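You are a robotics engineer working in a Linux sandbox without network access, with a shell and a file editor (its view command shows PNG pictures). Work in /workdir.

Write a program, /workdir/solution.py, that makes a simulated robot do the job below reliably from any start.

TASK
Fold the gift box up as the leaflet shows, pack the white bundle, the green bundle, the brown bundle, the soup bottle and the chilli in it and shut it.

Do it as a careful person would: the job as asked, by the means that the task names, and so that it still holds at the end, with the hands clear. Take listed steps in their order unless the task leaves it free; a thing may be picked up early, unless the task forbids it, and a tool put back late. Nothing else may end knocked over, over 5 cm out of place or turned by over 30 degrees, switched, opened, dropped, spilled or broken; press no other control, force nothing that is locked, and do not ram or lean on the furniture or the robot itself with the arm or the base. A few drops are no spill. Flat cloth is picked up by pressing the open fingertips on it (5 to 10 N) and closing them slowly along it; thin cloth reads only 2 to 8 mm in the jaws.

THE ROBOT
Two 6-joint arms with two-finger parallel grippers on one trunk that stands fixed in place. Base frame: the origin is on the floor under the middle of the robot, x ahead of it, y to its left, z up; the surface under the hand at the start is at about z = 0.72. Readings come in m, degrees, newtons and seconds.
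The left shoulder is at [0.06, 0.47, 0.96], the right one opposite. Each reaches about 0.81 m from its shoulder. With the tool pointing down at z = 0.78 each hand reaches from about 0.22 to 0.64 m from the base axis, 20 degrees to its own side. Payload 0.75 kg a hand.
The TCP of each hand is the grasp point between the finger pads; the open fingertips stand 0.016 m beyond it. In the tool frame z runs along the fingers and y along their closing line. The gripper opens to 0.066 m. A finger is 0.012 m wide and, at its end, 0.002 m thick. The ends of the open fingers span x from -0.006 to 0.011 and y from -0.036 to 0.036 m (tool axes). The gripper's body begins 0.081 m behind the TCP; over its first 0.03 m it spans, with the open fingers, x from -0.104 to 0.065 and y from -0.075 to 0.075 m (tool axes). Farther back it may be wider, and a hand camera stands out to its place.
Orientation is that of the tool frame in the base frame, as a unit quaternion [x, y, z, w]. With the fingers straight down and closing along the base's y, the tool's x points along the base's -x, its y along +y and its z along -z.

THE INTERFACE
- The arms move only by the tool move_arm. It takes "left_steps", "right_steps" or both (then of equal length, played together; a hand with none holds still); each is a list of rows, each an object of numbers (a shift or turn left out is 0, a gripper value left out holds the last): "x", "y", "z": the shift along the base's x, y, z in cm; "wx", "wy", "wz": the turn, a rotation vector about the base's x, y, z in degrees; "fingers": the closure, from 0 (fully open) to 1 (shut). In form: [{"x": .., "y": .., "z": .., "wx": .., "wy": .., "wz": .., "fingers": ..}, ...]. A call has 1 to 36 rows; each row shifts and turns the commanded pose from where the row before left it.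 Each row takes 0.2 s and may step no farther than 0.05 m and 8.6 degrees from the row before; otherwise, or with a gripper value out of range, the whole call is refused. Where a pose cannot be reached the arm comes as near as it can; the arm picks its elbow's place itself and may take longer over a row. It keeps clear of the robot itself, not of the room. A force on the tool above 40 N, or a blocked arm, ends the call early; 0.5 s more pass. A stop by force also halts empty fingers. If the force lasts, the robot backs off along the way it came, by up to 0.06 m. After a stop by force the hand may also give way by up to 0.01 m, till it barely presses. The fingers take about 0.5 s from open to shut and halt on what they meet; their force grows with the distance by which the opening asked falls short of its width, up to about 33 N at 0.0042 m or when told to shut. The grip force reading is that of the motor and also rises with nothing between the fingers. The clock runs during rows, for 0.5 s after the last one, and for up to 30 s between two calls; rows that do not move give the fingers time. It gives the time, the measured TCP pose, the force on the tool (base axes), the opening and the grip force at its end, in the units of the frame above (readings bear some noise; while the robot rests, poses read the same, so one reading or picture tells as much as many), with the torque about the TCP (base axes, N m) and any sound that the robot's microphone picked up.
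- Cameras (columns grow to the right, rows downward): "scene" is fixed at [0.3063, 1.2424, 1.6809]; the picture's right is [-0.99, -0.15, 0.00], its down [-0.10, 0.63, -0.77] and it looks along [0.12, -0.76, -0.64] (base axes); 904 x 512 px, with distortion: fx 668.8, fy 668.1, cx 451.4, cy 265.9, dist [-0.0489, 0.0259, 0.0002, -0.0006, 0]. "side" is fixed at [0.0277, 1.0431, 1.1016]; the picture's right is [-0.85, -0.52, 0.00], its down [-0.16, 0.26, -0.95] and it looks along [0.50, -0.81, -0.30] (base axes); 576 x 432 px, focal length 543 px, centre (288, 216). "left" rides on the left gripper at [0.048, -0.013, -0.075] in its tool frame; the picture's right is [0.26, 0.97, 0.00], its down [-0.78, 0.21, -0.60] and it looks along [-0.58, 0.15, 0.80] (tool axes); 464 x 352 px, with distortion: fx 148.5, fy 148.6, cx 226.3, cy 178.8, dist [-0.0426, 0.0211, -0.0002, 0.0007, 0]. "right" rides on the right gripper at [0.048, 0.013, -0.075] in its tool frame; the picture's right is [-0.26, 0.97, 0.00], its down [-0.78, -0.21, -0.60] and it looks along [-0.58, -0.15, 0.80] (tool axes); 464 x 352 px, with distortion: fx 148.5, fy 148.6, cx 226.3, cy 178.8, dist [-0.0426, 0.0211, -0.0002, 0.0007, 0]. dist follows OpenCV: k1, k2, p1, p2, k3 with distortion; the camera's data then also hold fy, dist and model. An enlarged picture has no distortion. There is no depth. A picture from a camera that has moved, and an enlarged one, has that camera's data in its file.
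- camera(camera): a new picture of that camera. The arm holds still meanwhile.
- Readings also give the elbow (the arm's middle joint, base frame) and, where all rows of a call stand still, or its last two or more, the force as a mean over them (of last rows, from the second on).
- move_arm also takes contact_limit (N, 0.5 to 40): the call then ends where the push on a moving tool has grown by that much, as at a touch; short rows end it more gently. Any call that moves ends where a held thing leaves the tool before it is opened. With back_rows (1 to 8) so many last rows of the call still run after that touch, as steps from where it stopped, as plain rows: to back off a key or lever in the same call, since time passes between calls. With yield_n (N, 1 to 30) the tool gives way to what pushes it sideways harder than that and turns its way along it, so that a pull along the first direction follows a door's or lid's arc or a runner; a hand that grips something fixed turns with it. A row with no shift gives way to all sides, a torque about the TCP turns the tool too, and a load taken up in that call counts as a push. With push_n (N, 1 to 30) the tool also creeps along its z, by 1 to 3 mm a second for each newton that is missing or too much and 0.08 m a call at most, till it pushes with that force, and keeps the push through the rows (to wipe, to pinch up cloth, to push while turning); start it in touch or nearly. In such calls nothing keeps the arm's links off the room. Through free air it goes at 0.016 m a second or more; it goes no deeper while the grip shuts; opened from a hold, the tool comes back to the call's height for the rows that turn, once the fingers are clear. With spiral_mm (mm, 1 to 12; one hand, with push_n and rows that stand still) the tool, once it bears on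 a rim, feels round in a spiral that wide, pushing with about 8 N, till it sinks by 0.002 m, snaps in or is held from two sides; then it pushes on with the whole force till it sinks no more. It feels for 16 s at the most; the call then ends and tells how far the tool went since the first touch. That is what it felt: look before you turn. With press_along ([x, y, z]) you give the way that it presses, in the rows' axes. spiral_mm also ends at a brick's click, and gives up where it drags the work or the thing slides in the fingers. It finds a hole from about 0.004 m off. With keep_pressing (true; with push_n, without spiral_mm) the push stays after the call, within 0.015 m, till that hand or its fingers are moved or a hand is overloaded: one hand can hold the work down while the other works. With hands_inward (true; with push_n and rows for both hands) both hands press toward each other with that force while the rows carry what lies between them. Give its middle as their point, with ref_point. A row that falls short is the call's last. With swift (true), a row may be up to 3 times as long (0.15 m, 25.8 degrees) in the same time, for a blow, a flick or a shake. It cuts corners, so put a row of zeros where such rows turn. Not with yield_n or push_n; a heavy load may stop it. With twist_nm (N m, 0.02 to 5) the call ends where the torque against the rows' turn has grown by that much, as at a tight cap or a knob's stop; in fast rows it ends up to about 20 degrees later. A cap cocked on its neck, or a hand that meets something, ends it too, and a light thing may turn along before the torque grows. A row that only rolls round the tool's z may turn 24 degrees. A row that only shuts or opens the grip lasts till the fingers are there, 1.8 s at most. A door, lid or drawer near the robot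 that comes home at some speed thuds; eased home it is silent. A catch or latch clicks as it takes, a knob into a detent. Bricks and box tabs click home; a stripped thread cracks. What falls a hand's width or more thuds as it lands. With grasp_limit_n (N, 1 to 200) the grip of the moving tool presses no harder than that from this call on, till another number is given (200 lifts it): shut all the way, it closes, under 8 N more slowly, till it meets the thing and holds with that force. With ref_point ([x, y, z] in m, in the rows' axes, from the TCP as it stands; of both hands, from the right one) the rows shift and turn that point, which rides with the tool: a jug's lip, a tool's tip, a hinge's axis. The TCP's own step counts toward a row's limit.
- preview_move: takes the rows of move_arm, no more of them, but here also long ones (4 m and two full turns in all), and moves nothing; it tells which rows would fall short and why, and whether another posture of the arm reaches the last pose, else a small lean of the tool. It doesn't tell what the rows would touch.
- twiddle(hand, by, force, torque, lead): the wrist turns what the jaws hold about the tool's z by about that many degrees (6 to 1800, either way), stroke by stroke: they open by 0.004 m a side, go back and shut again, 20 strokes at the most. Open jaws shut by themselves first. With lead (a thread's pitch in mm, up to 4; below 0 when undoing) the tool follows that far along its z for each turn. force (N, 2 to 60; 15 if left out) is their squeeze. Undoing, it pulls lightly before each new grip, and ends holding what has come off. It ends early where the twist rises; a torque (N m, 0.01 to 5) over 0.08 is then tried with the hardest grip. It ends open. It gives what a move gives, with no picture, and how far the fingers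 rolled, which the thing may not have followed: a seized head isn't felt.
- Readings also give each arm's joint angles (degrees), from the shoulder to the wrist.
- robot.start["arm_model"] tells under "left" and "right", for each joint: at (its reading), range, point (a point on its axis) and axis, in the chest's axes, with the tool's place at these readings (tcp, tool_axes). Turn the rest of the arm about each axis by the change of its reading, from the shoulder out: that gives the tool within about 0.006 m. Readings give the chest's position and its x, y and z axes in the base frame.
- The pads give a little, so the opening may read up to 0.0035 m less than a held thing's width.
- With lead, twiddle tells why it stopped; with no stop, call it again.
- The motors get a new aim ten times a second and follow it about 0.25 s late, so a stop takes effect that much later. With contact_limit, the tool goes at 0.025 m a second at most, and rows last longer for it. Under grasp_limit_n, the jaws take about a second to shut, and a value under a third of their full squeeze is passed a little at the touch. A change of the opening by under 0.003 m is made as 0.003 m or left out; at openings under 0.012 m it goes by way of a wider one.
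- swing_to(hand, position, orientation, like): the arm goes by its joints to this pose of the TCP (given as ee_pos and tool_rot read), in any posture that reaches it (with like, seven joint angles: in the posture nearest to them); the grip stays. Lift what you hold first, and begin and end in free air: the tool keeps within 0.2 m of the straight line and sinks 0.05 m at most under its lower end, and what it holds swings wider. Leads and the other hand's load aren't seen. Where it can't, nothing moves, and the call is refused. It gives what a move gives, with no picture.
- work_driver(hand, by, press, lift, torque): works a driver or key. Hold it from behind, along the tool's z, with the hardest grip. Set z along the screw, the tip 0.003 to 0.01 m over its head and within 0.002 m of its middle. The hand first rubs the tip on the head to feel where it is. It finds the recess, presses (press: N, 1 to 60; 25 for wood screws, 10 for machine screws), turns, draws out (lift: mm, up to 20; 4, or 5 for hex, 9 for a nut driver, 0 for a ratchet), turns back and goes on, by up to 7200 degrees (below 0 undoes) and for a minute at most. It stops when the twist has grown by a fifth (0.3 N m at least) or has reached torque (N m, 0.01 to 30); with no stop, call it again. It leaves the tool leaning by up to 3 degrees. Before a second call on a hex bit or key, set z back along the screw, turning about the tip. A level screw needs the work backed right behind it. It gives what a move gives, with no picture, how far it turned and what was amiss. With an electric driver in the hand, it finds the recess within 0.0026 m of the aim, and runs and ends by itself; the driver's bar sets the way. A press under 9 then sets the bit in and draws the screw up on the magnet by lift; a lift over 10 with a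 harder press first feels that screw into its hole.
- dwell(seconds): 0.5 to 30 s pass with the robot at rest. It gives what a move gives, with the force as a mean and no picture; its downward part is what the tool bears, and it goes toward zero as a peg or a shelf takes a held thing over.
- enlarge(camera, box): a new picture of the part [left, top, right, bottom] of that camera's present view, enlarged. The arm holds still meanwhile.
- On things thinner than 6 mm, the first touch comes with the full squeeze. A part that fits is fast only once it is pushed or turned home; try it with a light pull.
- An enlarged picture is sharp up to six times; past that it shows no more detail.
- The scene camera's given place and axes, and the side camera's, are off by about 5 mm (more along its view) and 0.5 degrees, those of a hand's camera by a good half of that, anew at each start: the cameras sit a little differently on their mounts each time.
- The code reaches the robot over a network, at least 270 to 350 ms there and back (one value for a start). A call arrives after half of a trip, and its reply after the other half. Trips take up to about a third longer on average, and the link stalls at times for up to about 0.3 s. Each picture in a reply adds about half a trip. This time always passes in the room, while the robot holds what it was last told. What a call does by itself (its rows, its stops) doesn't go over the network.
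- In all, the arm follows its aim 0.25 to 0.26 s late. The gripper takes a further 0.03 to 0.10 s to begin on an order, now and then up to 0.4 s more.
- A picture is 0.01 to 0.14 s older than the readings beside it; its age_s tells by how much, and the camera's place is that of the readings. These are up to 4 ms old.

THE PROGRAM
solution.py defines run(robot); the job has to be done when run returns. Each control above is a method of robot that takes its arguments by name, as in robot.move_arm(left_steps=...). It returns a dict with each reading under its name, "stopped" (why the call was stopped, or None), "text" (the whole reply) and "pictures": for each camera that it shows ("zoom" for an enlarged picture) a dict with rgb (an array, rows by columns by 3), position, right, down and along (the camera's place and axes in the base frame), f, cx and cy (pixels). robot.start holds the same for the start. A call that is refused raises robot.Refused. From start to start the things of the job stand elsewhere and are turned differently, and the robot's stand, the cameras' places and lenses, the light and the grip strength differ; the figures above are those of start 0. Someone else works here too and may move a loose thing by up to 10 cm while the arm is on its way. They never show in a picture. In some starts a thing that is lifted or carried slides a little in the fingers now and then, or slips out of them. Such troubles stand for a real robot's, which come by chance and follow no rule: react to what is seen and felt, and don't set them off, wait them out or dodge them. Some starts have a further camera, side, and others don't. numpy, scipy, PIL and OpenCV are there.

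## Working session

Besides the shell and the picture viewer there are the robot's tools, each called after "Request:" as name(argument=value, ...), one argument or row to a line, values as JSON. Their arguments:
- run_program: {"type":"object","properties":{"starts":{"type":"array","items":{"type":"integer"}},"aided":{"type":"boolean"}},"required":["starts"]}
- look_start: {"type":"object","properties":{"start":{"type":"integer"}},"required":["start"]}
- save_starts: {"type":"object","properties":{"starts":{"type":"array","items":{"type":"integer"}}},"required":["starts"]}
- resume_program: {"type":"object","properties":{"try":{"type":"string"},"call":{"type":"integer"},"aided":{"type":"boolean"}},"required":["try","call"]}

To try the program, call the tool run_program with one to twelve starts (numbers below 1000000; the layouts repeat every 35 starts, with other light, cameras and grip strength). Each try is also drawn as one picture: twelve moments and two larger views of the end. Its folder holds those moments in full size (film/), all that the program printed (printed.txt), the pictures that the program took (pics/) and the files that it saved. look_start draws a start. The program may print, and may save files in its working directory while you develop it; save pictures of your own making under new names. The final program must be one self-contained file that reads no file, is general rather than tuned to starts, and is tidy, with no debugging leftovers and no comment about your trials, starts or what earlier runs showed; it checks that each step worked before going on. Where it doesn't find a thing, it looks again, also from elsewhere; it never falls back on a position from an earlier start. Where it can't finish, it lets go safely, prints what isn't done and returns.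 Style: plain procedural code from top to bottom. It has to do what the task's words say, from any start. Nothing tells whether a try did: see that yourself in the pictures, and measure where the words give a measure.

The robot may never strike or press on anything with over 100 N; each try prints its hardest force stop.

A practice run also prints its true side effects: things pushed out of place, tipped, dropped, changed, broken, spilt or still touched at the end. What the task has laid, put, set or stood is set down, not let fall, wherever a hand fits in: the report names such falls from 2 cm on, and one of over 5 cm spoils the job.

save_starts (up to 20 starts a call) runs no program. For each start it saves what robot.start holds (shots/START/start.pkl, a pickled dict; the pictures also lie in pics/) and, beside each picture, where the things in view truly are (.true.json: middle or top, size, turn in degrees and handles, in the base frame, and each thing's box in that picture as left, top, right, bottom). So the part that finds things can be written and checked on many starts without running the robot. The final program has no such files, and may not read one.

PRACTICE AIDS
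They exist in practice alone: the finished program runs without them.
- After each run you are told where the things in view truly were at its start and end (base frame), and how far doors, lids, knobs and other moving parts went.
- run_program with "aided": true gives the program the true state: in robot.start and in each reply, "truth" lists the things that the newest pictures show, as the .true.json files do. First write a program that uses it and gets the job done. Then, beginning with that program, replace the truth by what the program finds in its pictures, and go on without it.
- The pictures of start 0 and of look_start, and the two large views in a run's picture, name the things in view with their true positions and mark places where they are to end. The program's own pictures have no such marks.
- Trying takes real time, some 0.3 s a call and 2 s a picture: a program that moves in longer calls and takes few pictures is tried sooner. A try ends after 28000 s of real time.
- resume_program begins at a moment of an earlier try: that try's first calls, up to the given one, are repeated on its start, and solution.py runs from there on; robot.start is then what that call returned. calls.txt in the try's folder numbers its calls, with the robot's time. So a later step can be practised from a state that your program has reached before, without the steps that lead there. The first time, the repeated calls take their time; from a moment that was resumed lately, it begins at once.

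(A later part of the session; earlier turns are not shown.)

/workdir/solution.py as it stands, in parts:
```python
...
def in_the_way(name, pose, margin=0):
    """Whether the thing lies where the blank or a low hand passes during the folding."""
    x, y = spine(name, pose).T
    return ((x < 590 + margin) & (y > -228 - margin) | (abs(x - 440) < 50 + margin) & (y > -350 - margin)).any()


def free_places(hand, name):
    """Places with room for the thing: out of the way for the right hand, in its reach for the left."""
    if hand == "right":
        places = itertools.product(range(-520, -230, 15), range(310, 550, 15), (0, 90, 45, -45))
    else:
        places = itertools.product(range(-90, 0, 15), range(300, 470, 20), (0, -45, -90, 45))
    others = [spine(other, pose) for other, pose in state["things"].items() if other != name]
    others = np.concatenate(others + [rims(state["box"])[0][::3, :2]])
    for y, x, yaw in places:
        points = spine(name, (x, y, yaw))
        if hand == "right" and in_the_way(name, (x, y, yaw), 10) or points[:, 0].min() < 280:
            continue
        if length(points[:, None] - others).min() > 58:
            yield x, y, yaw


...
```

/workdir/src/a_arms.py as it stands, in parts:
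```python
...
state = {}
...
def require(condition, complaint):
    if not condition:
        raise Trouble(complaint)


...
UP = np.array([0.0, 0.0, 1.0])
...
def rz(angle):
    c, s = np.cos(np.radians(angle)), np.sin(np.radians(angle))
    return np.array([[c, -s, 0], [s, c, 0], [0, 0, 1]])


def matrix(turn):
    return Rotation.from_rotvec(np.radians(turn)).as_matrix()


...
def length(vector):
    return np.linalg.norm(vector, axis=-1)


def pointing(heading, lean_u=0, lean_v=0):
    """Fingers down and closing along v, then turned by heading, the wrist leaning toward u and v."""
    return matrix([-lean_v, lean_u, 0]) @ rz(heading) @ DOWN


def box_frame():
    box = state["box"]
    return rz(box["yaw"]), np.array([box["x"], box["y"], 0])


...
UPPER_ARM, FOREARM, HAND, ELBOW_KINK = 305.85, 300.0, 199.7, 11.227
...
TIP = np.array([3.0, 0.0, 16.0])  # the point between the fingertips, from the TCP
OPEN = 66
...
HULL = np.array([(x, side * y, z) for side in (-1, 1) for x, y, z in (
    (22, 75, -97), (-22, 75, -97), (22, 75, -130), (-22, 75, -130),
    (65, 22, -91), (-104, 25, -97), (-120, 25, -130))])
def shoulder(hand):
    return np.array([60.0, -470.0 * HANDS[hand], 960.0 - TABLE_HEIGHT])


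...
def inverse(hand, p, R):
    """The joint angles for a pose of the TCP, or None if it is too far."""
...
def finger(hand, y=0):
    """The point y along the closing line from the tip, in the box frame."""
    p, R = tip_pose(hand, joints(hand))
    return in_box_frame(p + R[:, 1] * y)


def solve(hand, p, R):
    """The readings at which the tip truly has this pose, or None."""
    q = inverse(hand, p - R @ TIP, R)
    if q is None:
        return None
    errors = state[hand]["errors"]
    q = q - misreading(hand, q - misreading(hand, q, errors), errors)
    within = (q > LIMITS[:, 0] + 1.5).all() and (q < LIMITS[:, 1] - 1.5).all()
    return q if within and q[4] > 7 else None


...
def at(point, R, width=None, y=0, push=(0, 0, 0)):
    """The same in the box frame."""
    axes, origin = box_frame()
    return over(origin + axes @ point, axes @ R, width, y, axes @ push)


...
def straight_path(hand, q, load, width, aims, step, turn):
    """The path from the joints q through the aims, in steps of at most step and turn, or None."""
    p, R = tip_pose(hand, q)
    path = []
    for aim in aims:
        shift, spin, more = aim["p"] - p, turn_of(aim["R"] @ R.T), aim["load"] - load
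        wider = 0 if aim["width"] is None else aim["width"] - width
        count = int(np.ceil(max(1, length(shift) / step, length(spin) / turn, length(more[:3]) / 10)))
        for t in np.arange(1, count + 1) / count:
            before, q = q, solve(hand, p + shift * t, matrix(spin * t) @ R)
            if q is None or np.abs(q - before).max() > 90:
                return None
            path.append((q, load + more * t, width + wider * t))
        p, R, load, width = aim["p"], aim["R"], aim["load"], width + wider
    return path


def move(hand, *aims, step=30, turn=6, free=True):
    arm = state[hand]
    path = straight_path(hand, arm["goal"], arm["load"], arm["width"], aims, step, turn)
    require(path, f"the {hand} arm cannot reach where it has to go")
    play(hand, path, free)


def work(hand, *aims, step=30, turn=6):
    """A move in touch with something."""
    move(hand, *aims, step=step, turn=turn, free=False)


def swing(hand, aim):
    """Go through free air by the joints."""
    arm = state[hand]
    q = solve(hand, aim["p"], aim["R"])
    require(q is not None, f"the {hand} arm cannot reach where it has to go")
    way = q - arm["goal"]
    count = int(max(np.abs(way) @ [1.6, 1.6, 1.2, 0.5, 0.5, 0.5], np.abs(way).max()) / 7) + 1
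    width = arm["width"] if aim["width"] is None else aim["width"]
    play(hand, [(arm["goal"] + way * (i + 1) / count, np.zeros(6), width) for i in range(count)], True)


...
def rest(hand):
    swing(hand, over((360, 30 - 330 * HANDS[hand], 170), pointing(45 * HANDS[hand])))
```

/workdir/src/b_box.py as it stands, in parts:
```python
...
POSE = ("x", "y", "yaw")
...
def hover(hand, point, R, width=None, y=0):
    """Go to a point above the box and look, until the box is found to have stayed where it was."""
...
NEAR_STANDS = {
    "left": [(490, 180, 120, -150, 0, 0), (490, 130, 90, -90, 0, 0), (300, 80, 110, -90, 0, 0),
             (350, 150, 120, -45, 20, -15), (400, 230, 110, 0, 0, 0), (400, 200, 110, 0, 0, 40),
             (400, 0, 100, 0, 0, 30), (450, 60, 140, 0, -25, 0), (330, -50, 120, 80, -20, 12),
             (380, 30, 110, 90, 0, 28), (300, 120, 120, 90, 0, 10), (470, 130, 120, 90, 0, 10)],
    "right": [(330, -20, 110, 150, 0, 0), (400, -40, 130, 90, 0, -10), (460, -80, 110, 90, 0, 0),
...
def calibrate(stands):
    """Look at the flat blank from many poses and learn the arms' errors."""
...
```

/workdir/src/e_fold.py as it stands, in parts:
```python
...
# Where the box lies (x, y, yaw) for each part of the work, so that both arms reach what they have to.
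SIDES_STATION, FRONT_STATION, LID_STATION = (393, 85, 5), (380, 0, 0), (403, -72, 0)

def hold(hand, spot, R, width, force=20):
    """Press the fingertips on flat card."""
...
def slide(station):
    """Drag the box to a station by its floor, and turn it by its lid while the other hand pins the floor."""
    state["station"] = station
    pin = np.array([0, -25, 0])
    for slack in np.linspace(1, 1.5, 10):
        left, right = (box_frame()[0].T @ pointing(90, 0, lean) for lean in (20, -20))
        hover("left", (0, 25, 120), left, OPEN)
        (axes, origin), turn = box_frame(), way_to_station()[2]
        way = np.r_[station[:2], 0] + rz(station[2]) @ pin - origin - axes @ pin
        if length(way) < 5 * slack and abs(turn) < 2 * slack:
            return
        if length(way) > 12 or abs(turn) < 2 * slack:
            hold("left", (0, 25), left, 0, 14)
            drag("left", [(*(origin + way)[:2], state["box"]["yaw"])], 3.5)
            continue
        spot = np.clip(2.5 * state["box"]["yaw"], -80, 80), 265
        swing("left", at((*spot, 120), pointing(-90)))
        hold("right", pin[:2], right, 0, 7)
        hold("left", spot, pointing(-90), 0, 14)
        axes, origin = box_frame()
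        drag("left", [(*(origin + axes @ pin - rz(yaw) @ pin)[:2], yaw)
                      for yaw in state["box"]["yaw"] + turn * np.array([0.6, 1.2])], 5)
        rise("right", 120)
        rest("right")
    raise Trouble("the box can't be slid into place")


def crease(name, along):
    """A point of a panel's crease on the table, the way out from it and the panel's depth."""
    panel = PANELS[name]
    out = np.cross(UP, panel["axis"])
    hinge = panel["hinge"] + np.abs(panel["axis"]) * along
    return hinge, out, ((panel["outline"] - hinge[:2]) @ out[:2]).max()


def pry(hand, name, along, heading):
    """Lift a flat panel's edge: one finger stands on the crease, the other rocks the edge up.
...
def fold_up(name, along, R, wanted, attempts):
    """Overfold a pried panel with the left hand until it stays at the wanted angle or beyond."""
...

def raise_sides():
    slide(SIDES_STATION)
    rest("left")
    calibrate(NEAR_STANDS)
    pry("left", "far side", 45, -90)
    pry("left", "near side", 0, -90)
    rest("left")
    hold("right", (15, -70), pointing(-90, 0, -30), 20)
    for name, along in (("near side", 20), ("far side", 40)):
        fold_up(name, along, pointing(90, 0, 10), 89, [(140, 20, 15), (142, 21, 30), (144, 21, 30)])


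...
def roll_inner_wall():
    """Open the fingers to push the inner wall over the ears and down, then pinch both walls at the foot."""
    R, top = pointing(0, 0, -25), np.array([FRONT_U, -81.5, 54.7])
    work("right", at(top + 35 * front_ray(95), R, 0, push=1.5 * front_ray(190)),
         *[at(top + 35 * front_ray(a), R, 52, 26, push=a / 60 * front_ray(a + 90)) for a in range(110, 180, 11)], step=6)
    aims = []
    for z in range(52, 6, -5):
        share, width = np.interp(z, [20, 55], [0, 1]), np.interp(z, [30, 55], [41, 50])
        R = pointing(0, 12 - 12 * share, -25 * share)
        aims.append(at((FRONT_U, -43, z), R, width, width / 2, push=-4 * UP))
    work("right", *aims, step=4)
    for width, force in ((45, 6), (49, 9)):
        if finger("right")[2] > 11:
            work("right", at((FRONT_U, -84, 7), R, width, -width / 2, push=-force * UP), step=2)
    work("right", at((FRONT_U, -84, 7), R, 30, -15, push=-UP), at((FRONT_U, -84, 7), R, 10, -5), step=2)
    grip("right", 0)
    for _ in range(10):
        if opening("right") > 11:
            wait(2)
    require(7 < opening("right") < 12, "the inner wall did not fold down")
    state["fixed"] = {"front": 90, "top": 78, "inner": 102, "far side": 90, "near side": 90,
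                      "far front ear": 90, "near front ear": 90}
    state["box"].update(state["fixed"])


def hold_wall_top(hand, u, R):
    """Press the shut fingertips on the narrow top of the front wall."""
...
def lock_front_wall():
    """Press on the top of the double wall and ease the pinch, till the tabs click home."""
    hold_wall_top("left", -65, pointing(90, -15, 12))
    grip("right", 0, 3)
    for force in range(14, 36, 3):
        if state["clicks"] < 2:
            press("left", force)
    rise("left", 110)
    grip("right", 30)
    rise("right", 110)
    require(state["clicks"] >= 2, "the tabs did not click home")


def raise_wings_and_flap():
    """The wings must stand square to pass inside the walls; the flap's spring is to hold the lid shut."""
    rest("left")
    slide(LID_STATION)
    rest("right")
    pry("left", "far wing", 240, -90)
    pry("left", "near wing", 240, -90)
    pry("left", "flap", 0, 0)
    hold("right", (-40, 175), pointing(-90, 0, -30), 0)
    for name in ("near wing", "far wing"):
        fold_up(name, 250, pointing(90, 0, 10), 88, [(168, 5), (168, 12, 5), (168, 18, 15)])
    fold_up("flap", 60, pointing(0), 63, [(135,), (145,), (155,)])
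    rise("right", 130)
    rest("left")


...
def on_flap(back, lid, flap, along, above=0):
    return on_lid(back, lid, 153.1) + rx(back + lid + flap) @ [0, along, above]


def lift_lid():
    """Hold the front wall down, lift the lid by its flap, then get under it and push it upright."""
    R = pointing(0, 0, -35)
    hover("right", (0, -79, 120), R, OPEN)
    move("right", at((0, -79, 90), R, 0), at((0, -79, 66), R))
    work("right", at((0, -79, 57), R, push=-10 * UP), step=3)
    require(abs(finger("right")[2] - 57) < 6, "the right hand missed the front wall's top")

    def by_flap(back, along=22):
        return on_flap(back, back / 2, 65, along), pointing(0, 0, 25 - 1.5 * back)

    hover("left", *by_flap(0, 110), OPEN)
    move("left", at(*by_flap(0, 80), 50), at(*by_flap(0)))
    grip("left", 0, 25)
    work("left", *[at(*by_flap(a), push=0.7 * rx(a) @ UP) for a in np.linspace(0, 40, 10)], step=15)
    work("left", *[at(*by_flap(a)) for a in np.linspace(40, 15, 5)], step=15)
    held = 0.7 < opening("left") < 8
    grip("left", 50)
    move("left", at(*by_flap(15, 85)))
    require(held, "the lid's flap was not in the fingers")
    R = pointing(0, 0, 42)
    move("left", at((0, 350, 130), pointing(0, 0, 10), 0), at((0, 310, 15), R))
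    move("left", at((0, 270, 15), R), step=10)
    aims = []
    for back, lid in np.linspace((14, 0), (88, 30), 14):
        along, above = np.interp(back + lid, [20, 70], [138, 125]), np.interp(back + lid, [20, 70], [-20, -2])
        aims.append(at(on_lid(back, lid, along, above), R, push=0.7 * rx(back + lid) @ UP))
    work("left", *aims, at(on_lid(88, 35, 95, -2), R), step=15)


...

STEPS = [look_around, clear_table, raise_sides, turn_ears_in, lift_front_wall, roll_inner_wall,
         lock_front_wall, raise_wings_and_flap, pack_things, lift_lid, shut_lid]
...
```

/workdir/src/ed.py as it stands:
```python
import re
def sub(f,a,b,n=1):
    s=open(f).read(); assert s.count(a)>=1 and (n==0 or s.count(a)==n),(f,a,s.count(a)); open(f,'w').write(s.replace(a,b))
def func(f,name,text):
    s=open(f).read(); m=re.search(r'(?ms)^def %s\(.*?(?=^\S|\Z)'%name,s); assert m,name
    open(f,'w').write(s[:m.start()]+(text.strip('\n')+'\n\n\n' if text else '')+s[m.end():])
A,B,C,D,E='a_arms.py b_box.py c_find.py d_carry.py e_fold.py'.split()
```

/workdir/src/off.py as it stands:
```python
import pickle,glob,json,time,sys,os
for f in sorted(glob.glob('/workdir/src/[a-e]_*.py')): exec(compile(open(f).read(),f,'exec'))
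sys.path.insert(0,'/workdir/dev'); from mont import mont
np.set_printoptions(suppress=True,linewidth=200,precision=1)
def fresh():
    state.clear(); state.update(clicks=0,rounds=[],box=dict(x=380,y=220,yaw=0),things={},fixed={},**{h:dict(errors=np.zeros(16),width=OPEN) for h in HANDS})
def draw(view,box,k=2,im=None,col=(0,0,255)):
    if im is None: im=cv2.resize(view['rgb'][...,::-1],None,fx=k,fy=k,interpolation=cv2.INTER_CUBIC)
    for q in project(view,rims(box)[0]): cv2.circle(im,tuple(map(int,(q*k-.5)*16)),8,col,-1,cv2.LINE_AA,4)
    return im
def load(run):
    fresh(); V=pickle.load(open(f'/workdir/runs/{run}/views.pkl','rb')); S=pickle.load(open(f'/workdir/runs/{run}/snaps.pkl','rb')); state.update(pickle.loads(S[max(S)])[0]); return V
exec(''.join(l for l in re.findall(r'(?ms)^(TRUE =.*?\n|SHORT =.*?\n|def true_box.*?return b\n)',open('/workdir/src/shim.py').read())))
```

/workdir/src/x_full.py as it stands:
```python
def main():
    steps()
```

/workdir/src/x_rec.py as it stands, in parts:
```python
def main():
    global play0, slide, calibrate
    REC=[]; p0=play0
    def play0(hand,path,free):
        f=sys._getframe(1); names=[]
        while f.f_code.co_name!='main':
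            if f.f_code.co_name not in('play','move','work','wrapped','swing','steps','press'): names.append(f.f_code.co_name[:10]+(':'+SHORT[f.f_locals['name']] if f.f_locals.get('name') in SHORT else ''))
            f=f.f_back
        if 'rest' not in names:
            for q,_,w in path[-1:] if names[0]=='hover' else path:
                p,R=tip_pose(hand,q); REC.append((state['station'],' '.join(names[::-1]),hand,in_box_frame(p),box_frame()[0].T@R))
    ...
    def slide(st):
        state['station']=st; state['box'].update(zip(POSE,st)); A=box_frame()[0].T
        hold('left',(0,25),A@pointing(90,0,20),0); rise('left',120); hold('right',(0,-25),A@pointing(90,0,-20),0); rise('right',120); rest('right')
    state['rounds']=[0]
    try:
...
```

View /workdir/start0/pics/000_scene.png

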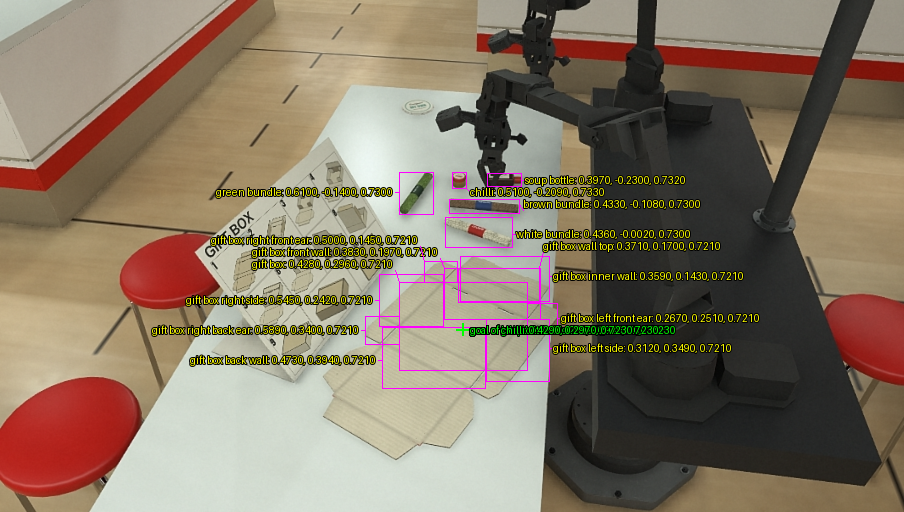

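```bash
cd /workdir/src && cat > marg.py <<'EOF'
exec(open('/workdir/src/off.py').read()); fresh()
REC=pickle.load(open('/workdir/tmp/rec.pkl','rb')); G={}
a=np.radians(68.5+ELBOW_KINK)
def room(w):
    r=length(w[:2]); e=UPPER_ARM*np.array([np.sin(a),np.cos(a)])
    far=np.sqrt(603**2-w[2]**2)
    if w[2]<605*np.cos(a): far=min(far,e[0]+np.sqrt(FOREARM**2-(w[2]-e[1])**2))
    return far-r
for st,n,h,p,R0 in REC:
    A=rz(st[2]); P=A@p+[st[0],st[1],0]; R=A@R0; w=P-R@TIP-HAND*R[:,2]-shoulder(h); q=inverse(h,P-R@TIP,R); H=HULL@R.T+P
    G.setdefault((st,n,h),[]).append((room(w),q[4],175-abs(q[5]),126-q[4],H[H[:,2]<170,0].min(initial=999),-H[:,0].max(),H[:,2].min()))
    if len(sys.argv)>1 and sys.argv[1] in n and h[0]==sys.argv[2]: print(n,p.round(),q.round(),round(room(w)))
print('room q5 q6lim q5lim xmin xmax zmin')
for k,v in G.items():
    m=np.min(v,0); bad=m<[25,25,12,8,195,-590,25]
    if bad.any(): print(k[1],k[2][0],' '.join(('*%d' if b else '%d')%abs(x) for x,b in zip(m,bad)))
EOF
python3 marg.py lift_lid l | awk 'NR%2==0 || NR>75'; python3 -c "
import pickle; s=pickle.load(open('/workdir/shots/9/start.pkl','rb')); m=s['arm_model']['left']; print({k:(v if k!='joints' else 0) for k,v in m.items()} if isinstance(m,dict) else m)" | cut -c1-900
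```

```text
lift_lid [  0. 322.  74.] [ 20.  23. 116.  39.  39. -10.] 231
lift_lid [ -0. 297.  21.] [ 24.  32. 114.  46.  32. -15.] 212
lift_lid [  0. 295.  33.] [ 26.  30. 113.  37.  34.  -5.] 210
lift_lid [ -0. 291.  55.] [ 29.  27. 109.  21.  38.  13.] 202
lift_lid [ -0. 283.  77.] [ 33.  26. 104.  10.  46.  27.] 187
lift_lid [ -0. 274.  98.] [37. 26. 98.  2. 55. 36.] 164
lift_lid [ -0. 262. 118.] [41. 28. 91. -4. 65. 43.] 139
lift_lid [  0. 248. 136.] [44. 31. 82. -9. 75. 47.] 110
lift_lid [  0. 232. 153.] [ 47.  36.  71. -12.  87.  50.] 79
lift_lid [ -0. 215. 168.] [ 50.  43.  58. -16.  99.  51.] 47
lift_lid [  0. 196. 180.] [ 53.  53.  39. -20. 113.  49.] 15
lift_lid [ -0. 186. 186.] [ 54.  63.  20. -24. 124.  45.] -1
lift_lid [  0. 204. 175.] [ 52.  48.  48. -18. 106.  50.] 29
lift_lid [  0. 221. 162.] [ 49.  40.  63. -14.  94.  51.] 59
lift_lid [  0. 238. 148.] [ 47.  35.  75. -11.  83.  49.] 89
lift_lid [  0. 252. 132.] [43. 31. 84. -8. 73. 46.] 117
lift_lid [  0. 264. 114.] [40. 28. 92. -3. 63. 42.] 144
lift_lid [  0. 275.  96.] [37. 26. 99.  2. 54. 35.] 168
lift_lid [  0. 277. 138.] [36. 22. 97.  2. 60. 35.] 162
lift_lid [ -0. 302. 149.] [ 33.  18. 101.   5.  59.  30.] 179
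lift_lid [  0. 350. 130.] [ 24.  15. 110.  12.  51.  17.] 215
lift_lid [  0. 337.  92.] [ 20.  19. 115.  30.  42.  -1.] 231
lift_lid [ -0. 323.  53.] [ 17.  27. 118.  53.  38. -26.] 233
lift_lid [ -0. 310.  15.] [ 14.  37. 118.  75.  42. -51.] 219
lift_lid [ -0. 290.  15.] [ 17.  37. 116.  76.  41. -49.] 214
lift_lid [ -0. 270.  15.] [ 20.  38. 115.  78.  40. -48.] 207
lift_lid [ -0. 269.  41.] [ 20.  33. 116.  74.  41. -42.] 217
lift_lid [  0. 261.  65.] [ 22.  30. 115.  70.  41. -36.] 221
lift_lid [  0. 248.  89.] [ 23.  27. 114.  67.  42. -30.] 220
lift_lid [  0. 232. 110.] [ 26.  24. 112.  64.  42. -23.] 216
lift_lid [  0. 213. 129.] [ 28.  23. 110.  61.  43. -17.] 209
lift_lid [ -0. 192. 144.] [ 31.  23. 107.  58.  43. -11.] 197
lift_lid [ -0. 169. 156.] [ 33.  23. 103.  55.  43.  -5.] 184
lift_lid [  0. 147. 165.] [36. 24. 99. 53. 43. -0.] 170
lift_lid [  0. 125. 172.] [38. 25. 95. 51. 43.  4.] 156
lift_lid [  0. 103. 175.] [40. 27. 91. 49. 43.  9.] 141
lift_lid [  0.  81. 176.] [42. 30. 87. 47. 43. 13.] 126
lift_lid [  0.  59. 174.] [44. 33. 82. 45. 43. 16.] 111
lift_lid [  0.  48. 172.] [45. 34. 80. 44. 43. 18.] 104
lift_lid [  0.  37. 169.] [46. 36. 77. 43. 43. 20.] 97
lift_lid [  0.  26. 166.] [47. 38. 75. 42. 43. 21.] 89
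lift_lid [  0.  29. 156.] [47. 38. 76. 44. 41. 19.] 92
lift_lid [  0.  31. 146.] [47. 39. 77. 45. 40. 17.] 95
lift_lid [  0.  33. 135.] [46. 39. 78. 47. 39. 15.] 98
room q5 q6lim q5lim xmin xmax zmin
raise_side slide hold r *19 50 130 65 320 470 65
raise_side slide rise r *19 50 130 62 320 470 65
raise_side pry:FS hover l 25 81 125 44 999 *599 188
raise_side pry:FS l *2 34 122 46 372 *609 52
raise_side pry:NS l 68 40 126 47 *172 410 52
raise_side:NS fold_up:NS push_over:NS l 153 27 25 79 *185 434 80
raise_side:FS fold_up:FS push_over:FS l 50 43 46 63 342 *592 80
turn_ears_ twist_ear:FFE r *8 64 59 48 378 569 126
turn_ears_ twist_ear:NFE r 110 43 13 71 *192 435 126
roll_inner r *0 41 132 41 374 584 80
lock_front hold_wall_ hover l 58 55 *11 70 999 363 173
lock_front hold_wall_ l 58 48 *9 71 208 363 116
lock_front rise l 58 48 *9 70 208 363 116
lock_front rise r *11 79 132 34 395 584 80
raise_wing pry:FW hover l 35 79 117 46 999 *603 188
raise_wing pry:FW l *10 26 115 49 380 *613 50
raise_wing pry:NW l 113 28 113 50 *192 425 50
raise_wing:NW fold_up:NW push_over:NW l 187 *22 46 82 212 450 80
raise_wing:FW fold_up:FW push_over:FW l 67 39 59 64 355 *593 80
lift_lid l *1 32 123 *1 337 523 36
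shut_lid lower l *23 33 123 56 337 523 87
shut_lid l *23 69 123 56 338 523 140
shut_lid rise l *14 69 122 43 337 523 140
{'at': [63.19, 34.86, 0.01, 41.12, 0.03, 105.41, 62.93], 'range': [[-175.0, 175.0], [-104.0, 70.0], [0.0, 0.0], [2.0, 178.0], [-175.0, 175.0], [-105.0, 126.0], [-175.0, 175.0]], 'point': [[0.06, 0.47, -0.0481], [0.06, 0.47, 0.0], [0.06, 0.47, 0.0], [0.1594, 0.2733, 0.2121], [0.2469, 0.1002, 0.2606], [0.2906, 0.0136, 0.2848], [0.2895, 0.0158, 0.1801]], 'axis': [[0.0, 0.0, -1.0], [0.8925, 0.451, 0.0], [0.0, 0.0, 0.0], [0.8925, 0.451, 0.0], [-0.4376, 0.8659, -0.2423], [0.8926, 0.4509, -0.0004], [0.0113, -0.0215, 0.9997]], 'slides': [False, False, False, False, False, False, False], 'tcp': [0.2885, 0.0179, 0.0851], 'tool_axes': [[-0.9999, 0.0038, 0.0106], [0.004, 0.9998, 0.0214], [-0.0105, 0.0215, -0.9997]]}
```

```bash
cd /workdir/runs; ls -d 04[4-8]*; for d in 045* 046* 047*; do echo $d; cut -c1-170 $d/out.txt | tail -32; done | tail -75
```

```text
044_start9
045_start9
046_start9
047_start9
048_start0
048_start11
048_start13
048_start16
048_start19
048_start3
048_start6
048_start9
leaflet [343. 120. 133.] -82.0 0
300 hold R(-2 -79 56.8) e(-2 0 -0) f(1.0 1.1 -12) Fz18 w0   Flap57
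303 grip f33 L(0 295 20.5) e(0 -2 -1) f(-0.9 1.2 2) Fz1 w2   B0 Flap64 RW95 LW94
304 lift L(2 188 186.6) e(2 1 0) f(-1.5 0.6 2) Fz-3 w2  402 -58 722 y1 t0 B43 Lid14 Flap66
305 back L(0 275 95.8) e(0 0 -0) f(0.3 -0.2 -0) Fz-1 w2  402 -58 721 y1 t0 B18 Lid3
306 grip f0 L(0 276 95.8) e(0 0 -0) f(0.1 -0.2 -0) Fz0 w50   B14 Lid1 Flap57
307 off L(0 278 158.6) e(0 0 -0) f(-0.0 -0.1 0) Fz-1 w50   LS89
310 under L(-2 269 15.3) e(-2 -1 0) f(-0.0 0.1 -1) Fz2 w0   LW94
311 up L(2 28 164.1) e(2 2 -2) f(-0.7 0.1 1) Fz1 w0   B90 Lid26
312 down L(2 -7 138.2) e(2 1 -2) f(-0.7 -0.0 0) Fz1 w0   Lid47
313 away R(-1 -141 89.0) e(-1 -1 -1) f(0.3 0.6 -0) Fz-2 w0   
314 down L(1 -26 112.7) e(1 1 -0) f(-0.6 0.2 -1) Fz2 w0   Lid62
317 tuck R(-1 -63 97.5) e(-1 0 0) f(-0.6 1.1 1) Fz1 w0  402 -56 721 y1 t0 B85 Lid70 Flap92 RS89
319 horn R(0 -65 66.1) e(0 1 1) f(-0.3 0.9 -1) Fz2 w0  402 -44 721 y1 t0 B86 Lid76 Flap86 RW94 LW93
320 down L(0 -39 98.5) e(0 -3 10) f(1.1 -2.0 -6) Fz11 w0  403 -45 721 y1 t0 B90 Lid72 Flap89
322 away R(2 -181 128.1) e(2 -1 -2) f(-0.6 0.1 0) Fz-2 w0   B89 Lid77 Flap57
323 down L(0 -39 75.0) e(0 1 -1) f(-0.5 0.7 -0) Fz2 w0   Lid83
324 down L(1 -43 65.7) e(1 -1 5) f(0.2 -0.5 -3) Fz6 w0   B90 Lid86 Flap34
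325 home L(1 -43 61.9) e(1 0 5) f(1.0 -2.2 -12) Fz14 w0  403 -46 721 y1 t0 Lid88 Flap14
   wait 2  t0 B90 F90 T78 I101 Lid88 Flap13 RS89 LF90 RW94 LW93 []
328 off L(1 -43 149.2) e(1 0 -1) f(-0.5 0.8 1) Fz-2 w0   B82 Lid61 Flap33
   wait 5  t0 B82 F90 T78 I101 Lid61 Flap34 RS89 LF90 RW94 LW93 []
   wait 10  t0 B82 F90 T78 I101 Lid61 Flap34 RS89 LF90 RW94 LW93 []
   wait 30  t0 B82 F90 T78 I101 Lid61 Flap34 RS89 LF90 RW94 LW93 []
046_start9
295 put R(-51 50 12.2) e(1 0 0) f(0.3 0.5 -1) Fz0 w35   RB82 LB84
white bundle [ -1. -13.  13.] 0.0 0
green bundle [-2. 16. 13.] 1.0 0
brown bundle [ -1. -43.  13.] 0.0 0
soup bottle [28. 52. 15.] 0.0 0
chilli [-51.  50.  16.] 82.0 0
leaflet [343. 121. 133.] -82.0 0
300 hold R(-2 -79 56.9) e(-2 0 -0) f(0.7 0.6 -10) Fz18 w0   Flap69
303 grip f33 L(0 295 20.7) e(0 -2 -1) f(-0.1 0.7 0) Fz5 w2   B0 Flap64 RW95
304 lift L(2 188 186.3) e(2 2 0) f(-1.4 0.5 2) Fz-3 w2  402 -60 722 y2 t0 B44 Lid13 Flap66 RB86
305 back L(0 275 96.1) e(0 -1 0) f(0.2 -0.1 -1) Fz-1 w2  402 -59 721 y1 t0 B20 Lid1 RB82
306 grip f0 L(0 275 96.2) e(0 0 0) f(-0.2 0.1 -0) Fz1 w50   B14 Lid-1
307 off L(0 277 158.8) e(0 -1 0) f(-0.8 0.8 1) Fz-2 w50   
310 under L(-1 271 14.7) e(-1 1 -0) f(0.9 -1.3 -2) Fz1 w0   
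311 up L(1 27 164.3) e(1 1 -2) f(-0.4 -0.2 1) Fz1 w0   B90 B90 Lid26
312 down L(1 -8 138.6) e(1 0 -1) f(-0.2 -0.6 0) Fz1 w0   Lid47
313 away R(0 -141 89.1) e(0 -1 -1) f(-0.6 -0.3 0) Fz-2 w0   RB90
314 down L(1 -28 112.8) e(1 -1 -0) f(-0.4 0.3 0) Fz2 w0   Lid62 LS89
316 take R(0 -68 101.6) e(0 -1 -0) f(-0.1 0.9 -0) Fz2 w0   B86 B86 Lid68 Flap85
319 back L(-1 86 40.3) e(-1 1 -2) f(0.3 -1.5 1) Fz1 w0   B85 B85 Lid69 Flap86 RB89 LB89
320 tuck R(-4 -55 98.8) e(-4 3 0) f(-0.3 -0.1 1) Fz1 w0  402 -68 721 y1 t0 B74 B75 Lid41 Flap70 RB88 LB88
322 horn R(-4 -59 64.3) e(-4 5 1) f(0.4 0.5 -0) Fz1 w0   RS89 LS89
324 let R(1 -85 63.8) e(1 0 -0) f(0.6 0.7 -0) Fz-2 w0   RW95 LW94
325 away R(2 -182 129.5) e(2 -2 -0) f(-0.3 0.7 -1) Fz-2 w0   LS89
327 down L(0 -41 75.7) e(0 -1 -0) f(-0.2 0.3 -1) Fz3 w0  403 -70 721 y1 t0 B90 I101 B90 Lid80 Flap68
328 down L(1 -43 65.4) e(1 -2 4) f(0.7 -1.3 -4) Fz7 w0   Lid86 Flap40
329 home L(1 -45 61.3) e(1 -1 5) f(1.0 -2.1 -11) Fz13 w0  403 -71 721 y1 t0 Lid88 Flap14
   wait 2  t0 B90 F90 T78 I101 B90 Lid88 Flap14 RS89 LS89 RW95 LW94 []
332 off L(2 -43 149.3) e(2 0 -1) f(-1.1 1.8 1) Fz-2 w0   B82 B82 Lid60 Flap36
   wait 5  t0 B82 F90 T78 I101 B82 Lid60 Flap36 RS89 LS89 RW95 LW94 []
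   wait 10  t0 B82 F90 T78 I101 B82 Lid60 Flap36 RS89 LS89 RW95 LW94 []
   wait 30  t0 B82 F90 T78 I101 B82 Lid60 Flap36 RS89 LS89 RW95 LW94 []
047_start9
310 under L(0 272 14.8) e(0 2 -0) f(0.9 -1.7 -2) Fz2 w0   B13
311 up L(2 27 164.3) e(2 1 -2) f(0.1 -1.2 0) Fz0 w0   B90 B90 Lid27
313 down L(0 59 73.7) e(0 -2 2) f(-0.1 -0.3 -2) Fz5 w66   Lid48 RB90 LB90
315 away R(1 -142 89.0) e(1 -2 -1) f(-0.0 0.4 1) Fz-2 w0   
316 down L(0 56 66.6) e(0 -2 0) f(-0.9 1.1 -0) Fz3 w66   Lid62
318 tuck R(1 -62 97.8) e(1 -1 0) f(-0.3 1.4 0) Fz2 w0   B89 Lid64 Flap107
320 horn R(0 -63 66.0) e(0 2 2) f(-0.1 0.6 -0) Fz2 w0   B88 B88 Lid66
321 down L(2 52 63.7) e(2 -3 5) f(0.2 -0.4 -4) Fz5 w66  403 -61 721 y1 t0 B89 B89 Lid75 Flap113
323 let R(1 -84 64.2) e(1 1 -1) f(0.3 0.1 0) Fz-2 w0   B87 B87 Lid80 Flap94 RB89 LB89
324 away R(2 -180 130.2) e(2 0 0) f(-1.2 -0.7 0) Fz-2 w0   RS89 LS89
325 down L(3 53 56.8) e(3 -2 3) f(-0.0 -0.1 -3) Fz4 w66   Lid89 Flap90 RB90 LB90 RW94
326 home L(1 54 52.2) e(1 0 0) f(0.7 -1.2 -9) Fz3 w66   B88 Lid93 Flap87 LW93
   wait 2  t0 B87 T78 B88 Lid93 Flap86 RS90 LS90 RB90 LB90 RW94 LW93 []
329 off L(2 52 149.1) e(2 -1 -1) f(-0.3 0.3 0) Fz-1 w66   F90 I101 Lid94 Flap86
   wait 5  t0 B87 F90 T78 I101 B88 Lid94 Flap86 RB90 LB90 RW94 LW93 []
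   wait 10  t0 B87 F90 T78 I101 B88 Lid94 Flap86 RB90 LB90 RW94 LW93 []
   wait 30  t0 B87 F90 T78 I101 B88 Lid94 Flap86 RB90 LB90 RW94 LW93 []
```

```bash
cd /workdir; python3 - <<'EOF'
import json,glob,numpy as np
for s in range(20):
    T={}
    for f in glob.glob(f'shots/{s}/pics/*.true.json'):
        for t in json.load(open(f))['things']: T[t['name']]=t
    l=T.get('leaflet'); b=T['gift box']
    if s==0: print(l)
    c=np.array(l['centre'])*1000; a=np.radians(l['yaw']); ex=np.array([np.cos(a),np.sin(a)]); ey=np.array([-np.sin(a),np.cos(a)]); sz=np.array(l['size'])*1000
    print(s,c.round(),l['yaw'],sz.round(),[(c[:2]+k*ex*sz[0]/2-ey*sz[1]/2).round() for k in(1,-1)],(np.array(b['centre'][:2])*1000).round(),b['yaw'])
EOF
```

```text
NoneTraceback (most recent call last):
  File "<stdin>", line 8, in <module>
TypeError: 'NoneType' object is not subscriptable
```

```bash
cd /workdir; python3 - <<'EOF'
import json,glob,numpy as np,pickle
np.set_printoptions(suppress=True)
for s in range(20):
    T={}
    for f in glob.glob(f'shots/{s}/pics/*.true.json'):
        for t in json.load(open(f))['things']: T[t['name']]=t
    l=T.get('leaflet'); b=T['gift box']
    if not l:
        for f in glob.glob(f'runs/*_start{s}/snaps.pkl'):
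            S=pickle.load(open(f,'rb'))
            if S: l=l or pickle.loads(S[max(S)])[1]['truth'].get('leaflet')
    if not l: print(s,None); continue
    c=np.array(l['centre'])*1000; a=np.radians(l['yaw']); ex=np.array([np.cos(a),np.sin(a)]); ey=np.array([-np.sin(a),np.cos(a)]); sz=np.array(l['size'])*1000
    print(s,c.round(),l['yaw'],sz.round(),[(c[:2]+k*ex*sz[0]/2-ey*sz[1]/2).round() for k in(1,-1)],(np.array(b['centre'][:2])*1000).round(),b['yaw'])
EOF
```

```text
0 [753. 273. 853.] -105.0 [420. 193. 265.] [array([605.,  95.]), array([714., 501.])] [428. 296.] -25.0
1 [729. 184. 853.] -98.0 [420. 193. 265.] [array([604., -11.]), array([663., 405.])] [391. 119.] 34.0
2 [698. 197. 853.] -86.0 [420. 193. 265.] [array([616., -19.]), array([587., 400.])] [309. 153.] 11.0
3 None
4 None
5 None
6 None
7 None
8 None
9 [743.  67. 853.] -81.0 [420. 193. 265.] [array([ 681., -156.]), array([615., 259.])] [399. 111.] 15.0
10 [712. 253. 853.] -94.0 [420. 193. 265.] [array([601.,  50.]), array([630., 469.])] [427. 309.] 25.0
11 [765. 227. 853.] -94.0 [420. 193. 265.] [array([654.,  24.]), array([683., 443.])] [418. 134.] -30.0
12 None
13 None
14 None
15 None
16 [687. 416. 853.] -80.0 [420. 193. 265.] [array([628., 192.]), array([555., 606.])] [383. 340.] 12.0
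17 None
18 [711. 124. 853.] -85.0 [420. 193. 265.] [array([633., -94.]), array([597., 325.])] [366. 159.] 23.0
19 [740. 295. 853.] -100.0 [420. 193. 265.] [array([608., 105.]), array([681., 519.])] [350. 230.] 16.0
```

```bash
cd /workdir/src && python3 - <<'EOF'
from ed import *
sub(A,'''    return q if within and q[4] > 7 else None
''','''    return q if within and q[2] > 20 and q[4] > 7 else None


def solve_nearly(hand, p, R):
    """The same, but with the wrist leaning a little toward the shoulder where that is needed."""
    axis = np.cross(UP, shoulder(hand) - p)
    answers = (solve(hand, p, matrix(lean * axis / length(axis)) @ R) for lean in range(7))
    return next((q for q in answers if q is not None), None)
''')
sub(A,'before, q = q, solve(hand,','before, q = q, solve_nearly(hand,')
sub(A,'q = solve(hand, aim["p"], aim["R"])','q = solve_nearly(hand, aim["p"], aim["R"])')
sub(E,'''SIDES_STATION, FRONT_STATION, LID_STATION = (393, 85, 5), (380, 0, 0), (403, -72, 0)''',
'''SIDES_STATION = (398, 85, 5)
PRYING_STATION = (405, 145, 5)
FRONT_STATION = (385, -25, 0)
LID_STATION = (395, -62, 0)''')
sub(E,'''        left, right = (box_frame()[0].T @ pointing(90, 0, lean) for lean in (20, -20))''',
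'''        leans = 20, -np.interp(station[1], [65, 145], [20, 40])
        left, right = (box_frame()[0].T @ pointing(90, 0, lean) for lean in leans)''')
func(E,'raise_sides','''
def pry_panels():
    slide(SIDES_STATION)
    rest("left")
    calibrate(NEAR_STANDS)
    slide(PRYING_STATION)
    pry("left", "far side", 45, -90)
    pry("left", "near side", 0, -90)
    pry("left", "near wing", 240, -90)
    pry("left", "far wing", 240, -90)
    pry("left", "flap", 0, 0)


def raise_sides():
    slide(SIDES_STATION)
    rest("left")
    hold("right", (15, -70), pointing(-90, 0, -30), 20)
    for name, along in (("near side", 20), ("far side", 40)):
        fold_up(name, along, pointing(90, 0, 10), 89, [(140, 20, 15), (142, 21, 30), (144, 21, 30)])
''')
sub(E,'''    rest("right")
    pry("left", "far wing", 240, -90)
    pry("left", "near wing", 240, -90)
    pry("left", "flap", 0, 0)
    hold("right", (-40''','''    rest("left")
    hold("right", (-40''')
sub(E,'''shut."""
    rest("left")
    slide(LID''','''shut."""
    rest("right")
    slide(LID''')
sub(E,'clear_table, raise_sides,','clear_table, pry_panels, raise_sides,')
sub(E,'pointing(0, 12 - 12 * share','pointing(0, 6 - 6 * share')
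sub(E,'hold_wall_top("left", -65, pointing(90, -15, 12))','hold_wall_top("left", -68, pointing(85, -20, 14))')
sub(E,'on_flap(back, back / 2, 65, along), pointing(0, 0, 25 - 1.5 * back)','on_flap(back, back / 3, 65, along), pointing(0, 0, 25 - back * 4 / 3)')
sub(E,'''    R = pointing(0, 0, -35)
    hover("right", (0, -79, 120), R, OPEN)
    move("right", at((0, -79, 90), R, 0), at((0, -79, 66), R))
    work("right", at((0, -79, 57), R, push=-10 * UP), step=3)
    require(abs(finger("right")[2] - 57) < 6, "the right hand missed the front wall's top")
''','''    hold_wall_top("right", 0, pointing(0, 0, -35))
''')
sub(D,'(y > -228 - margin) | (abs(x - 440) < 50 + margin) & (y > -350 - margin)','(y > -250 - margin) | (abs(x - 445) < 50 + margin) & (y > -375 - margin)')
sub(D,'range(-520, -230, 15)','range(-550, -250, 15)')
EOF
./mk x_rec.py; python3 dry.py 9; python3 marg.py; ./mk x_full.py; time python3 dry.py 0 1 2 3 4 5 6 7 8 9 | cut -c1-150
```

```text
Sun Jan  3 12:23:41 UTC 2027
9 FAIL 20 Trouble('the right arm cannot reach where it has to go') pry_panels:1204 slide:1543 hold:1031 hover:571 swing:299 require:25 
room q5 q6lim q5lim xmin xmax zmin
pry_panels slide hold r *16 51 130 64 325 475 65
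pry_panels slide rise r *16 51 130 61 325 475 65
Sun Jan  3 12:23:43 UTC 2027
0 FAIL 198 Trouble('the left arm cannot reach where it has to go') steps:1518 pry_panels:1207 pry:1113 wrapped:1471 work:292 move:286 require:25 
1 FAIL 198 Trouble('the left arm cannot reach where it has to go') steps:1518 pry_panels:1207 pry:1113 wrapped:1471 work:292 move:286 require:25 
2 FAIL 165 Trouble('the left arm cannot reach where it has to go') steps:1518 pry_panels:1207 pry:1113 wrapped:1471 work:292 move:286 require:25 
3 FAIL 197 Trouble('the left arm cannot reach where it has to go') steps:1518 pry_panels:1207 pry:1113 wrapped:1471 work:292 move:286 require:25 
4 FAIL 164 Trouble('the left arm cannot reach where it has to go') steps:1518 pry_panels:1207 pry:1113 wrapped:1471 work:292 move:286 require:25 
5 FAIL 197 Trouble('the left arm cannot reach where it has to go') steps:1518 pry_panels:1207 pry:1113 wrapped:1471 work:292 move:286 require:25 
6 FAIL 190 Trouble('the left arm cannot reach where it has to go') steps:1518 pry_panels:1207 pry:1113 wrapped:1471 work:292 move:286 require:25 
7 FAIL 196 Trouble('the left arm cannot reach where it has to go') steps:1518 pry_panels:1207 pry:1113 wrapped:1471 work:292 move:286 require:25 
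8 FAIL 183 Trouble('the left arm cannot reach where it has to go') steps:1518 pry_panels:1207 pry:1113 wrapped:1471 work:292 move:286 require:25 
9 FAIL 150 Trouble('the left arm cannot reach where it has to go') steps:1518 pry_panels:1207 pry:1113 wrapped:1471 work:292 move:286 require:25 
real	0m18.766s
user	0m18.345s
sys	0m0.119s
```

```bash
cd /workdir/runs; cut -c1-170 053_start10/out.txt | tail -40; ls 053_start10; grep -n "def main" -A25 053_start10/*.py | head -50
```

```text
485 roll_inne:3 R(60 -64 48.9) e(0 6 3) f(1 0 -5) w52.8 [381,-3,2,t0] Fr90 To48 In42 FS87 FBE82 FFE91 NS88 NBE84 NFE90
486 roll_inne:9 R(64 -64 10.9) e(4 0 4) f(1 1 -8) w40.0 To98 In47 FS90 NS90
487 roll_inne:13 R(64 -76 9.6) e(4 3 3) f(0 0 -2) w15.9 Fr89 To74 In97 FFE90
488 roll_inne:14 R(64 -79 9.9) e(4 0 3) f(0 0 -2) w8.1 Fr90 To71 In110
492 hold_wall:4 see l 236/0.98 [-1.5 -0.5 -0.7] NFE85/90 In105/109 Fr98/90 To75/71
494 hold_wall:6 L(-58 -78 58.5) e(2 1 5) f(0 -1 -7) w0.0 [382,-3,2,t0] In109
495 hold_wall:8 L(-58 -78 58.5) e(0 0 1) f(1 -1 -12) w0.0 
496 ! ['heard: click, click']
496 lock_fron:3 R(63 -78 9.9) e(4 0 3) f(0 0 -2) w9.3 To81 In100
497 ! ['left hand out of reach, approached as far as the arm can: row 5 (row 5: the arm would meet the other arm; short by 0.016 m and 0.0 degrees)']
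FAIL 497 Trouble('the left arm was stopped on its way') lock_front_wall:1228 rise:310 move:276 play:1414 play:245 require:25 In99
calls.txt
film
film.png
out.txt
pics
printed.txt
snaps.pkl
solution.py
views.pkl
1467:def main():
1468-    resume('049_start10',484); D['cheat']=()
1469-    roll_inner_wall(); lock_front_wall()
```

```bash
cd /workdir/src && sed -i "s/A@pointing(90,0,-20)/A@pointing(90,0,-np.interp(st[1],[65,145],[20,40]))/" x_rec.py && python3 - <<'EOF'
exec(open('/workdir/src/off.py').read()); fresh()
for st in ((405,145,5),(398,85,5),(385,-25,0),(395,-62,0)):
    state['box']=dict(zip(POSE,st))
    for name,along,heading in (("near wing",240,-90),("near wing",215,-90),("far wing",240,-90),("flap",0,0),("near side",0,-90)):
        hinge,out,depth=crease(name,along); inner=-np.sign(pointing(heading)[:,1]@out)/2
        r=[]
        for a in (8,0,-36):
            aim=at(hinge-6.5*out,pointing(heading,*(a*out[:2])),y=inner*depth); q=inverse('left',aim['p']-aim['R']@TIP,aim['R']); r.append(q.round())
        print(st,name,*r)
EOF
```

```text
(405, 145, 5) near wing [ 29.  19. 151. -48.   6.  -9.] [ 25.  19. 146.  -0.  16. -60.] [ 14.  34. 119.  13.  62. -80.]
(405, 145, 5) near wing [ 34.  20. 148. -37.   8. -14.] [ 30.  20. 143.  -0.  17. -55.] [ 18.  35. 117.  15.  63. -78.]
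(405, 145, 5) far wing [  9.  44.  88.   2.  55. -77.] [ 10.  40.  97.  -0.  44. -75.] [  16.   31.  127. -133.   17.   62.]
(405, 145, 5) flap [ -1.  27. 127.  18.  26. -13.] [  4.  26. 127.   0.  27.   9.] [ 25.  35. 116. -38.  55.  59.]
(405, 145, 5) near side [ 60.  34. 110. -13.  33. -13.] [ 57.  35. 107.  -0.  38. -28.] [ 43.  48.  85.  27.  75. -56.]
(398, 85, 5) near wing [ 43.  20. 145. -32.  11. -11.] [ 38.  21. 140.  -0.  19. -47.] [ 24.  35. 116.  19.  63. -75.]
(398, 85, 5) near wing [ 46.  22. 141. -27.  14. -13.] [ 42.  22. 137.  -0.  21. -43.] [ 27.  36. 113.  20.  64. -72.]
(398, 85, 5) far wing [ 17.  45.  86.   4.  56. -71.] [ 18.  41.  95.  -0.  45. -67.] [  27.   32.  123. -111.   19.   49.]
(398, 85, 5) flap [ 10.  27. 128.  19.  25.  -3.] [ 15.  26. 126.   0.  27.  20.] [ 33.  37. 110. -32.  60.  61.]
(398, 85, 5) near side [ 65.  40.  97. -12.  41. -11.] [ 61.  41.  94.  -0.  45. -24.] [ 48.  54.  72.  29.  79. -49.]
(385, -25, 0) near wing [ 55.  27. 128. -18.  22. -19.] [ 51.  27. 124.  -0.  29. -39.] [ 37.  42. 100.  22.  70. -67.]
(385, -25, 0) near wing [ 57.  28. 123. -16.  25. -18.] [ 53.  29. 120.  -0.  31. -37.] [ 40.  44.  96.  23.  71. -64.]
(385, -25, 0) far wing [ 29.  54.  67.   4.  66. -63.] [ 30.  49.  77.  -0.  54. -60.] [ 40.  39. 107. -78.  23.  22.]
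(385, -25, 0) flap [ 26.  31. 117.  15.  29.  13.] [ 30.  32. 113.   0.  35.  30.] [ 44.  46.  92. -26.  72.  59.]
(385, -25, 0) near side [ 71.  53.  70.  -9.  55. -14.] [ 68.  54.  66.  -0.  60. -22.] [ 56.  77.  24.  30. 100. -34.]
(395, -62, 0) near wing [ 57.  30. 120. -15.  27. -20.] [ 53.  31. 116.  -0.  33. -37.] [ 40.  46.  92.  23.  73. -63.]
(395, -62, 0) near wing [ 59.  32. 115. -14.  30. -19.] [ 55.  33. 111.  -0.  36. -35.] [ 42.  48.  87.  24.  75. -60.]
(395, -62, 0) far wing [ 32.  60.  55.   4.  72. -60.] [ 33.  54.  66.  -0.  60. -57.] [ 43.  42.  99. -67.  26.  12.]
(395, -62, 0) flap [ 30.  34. 110.  13.  32.  20.] [ 34.  35. 106.   0.  38.  34.] [ 47.  50.  81. -24.  78.  58.]Traceback (most recent call last):
  File "<stdin>", line 8, in <module>
AttributeError: 'NoneType' object has no attribute 'round'
```

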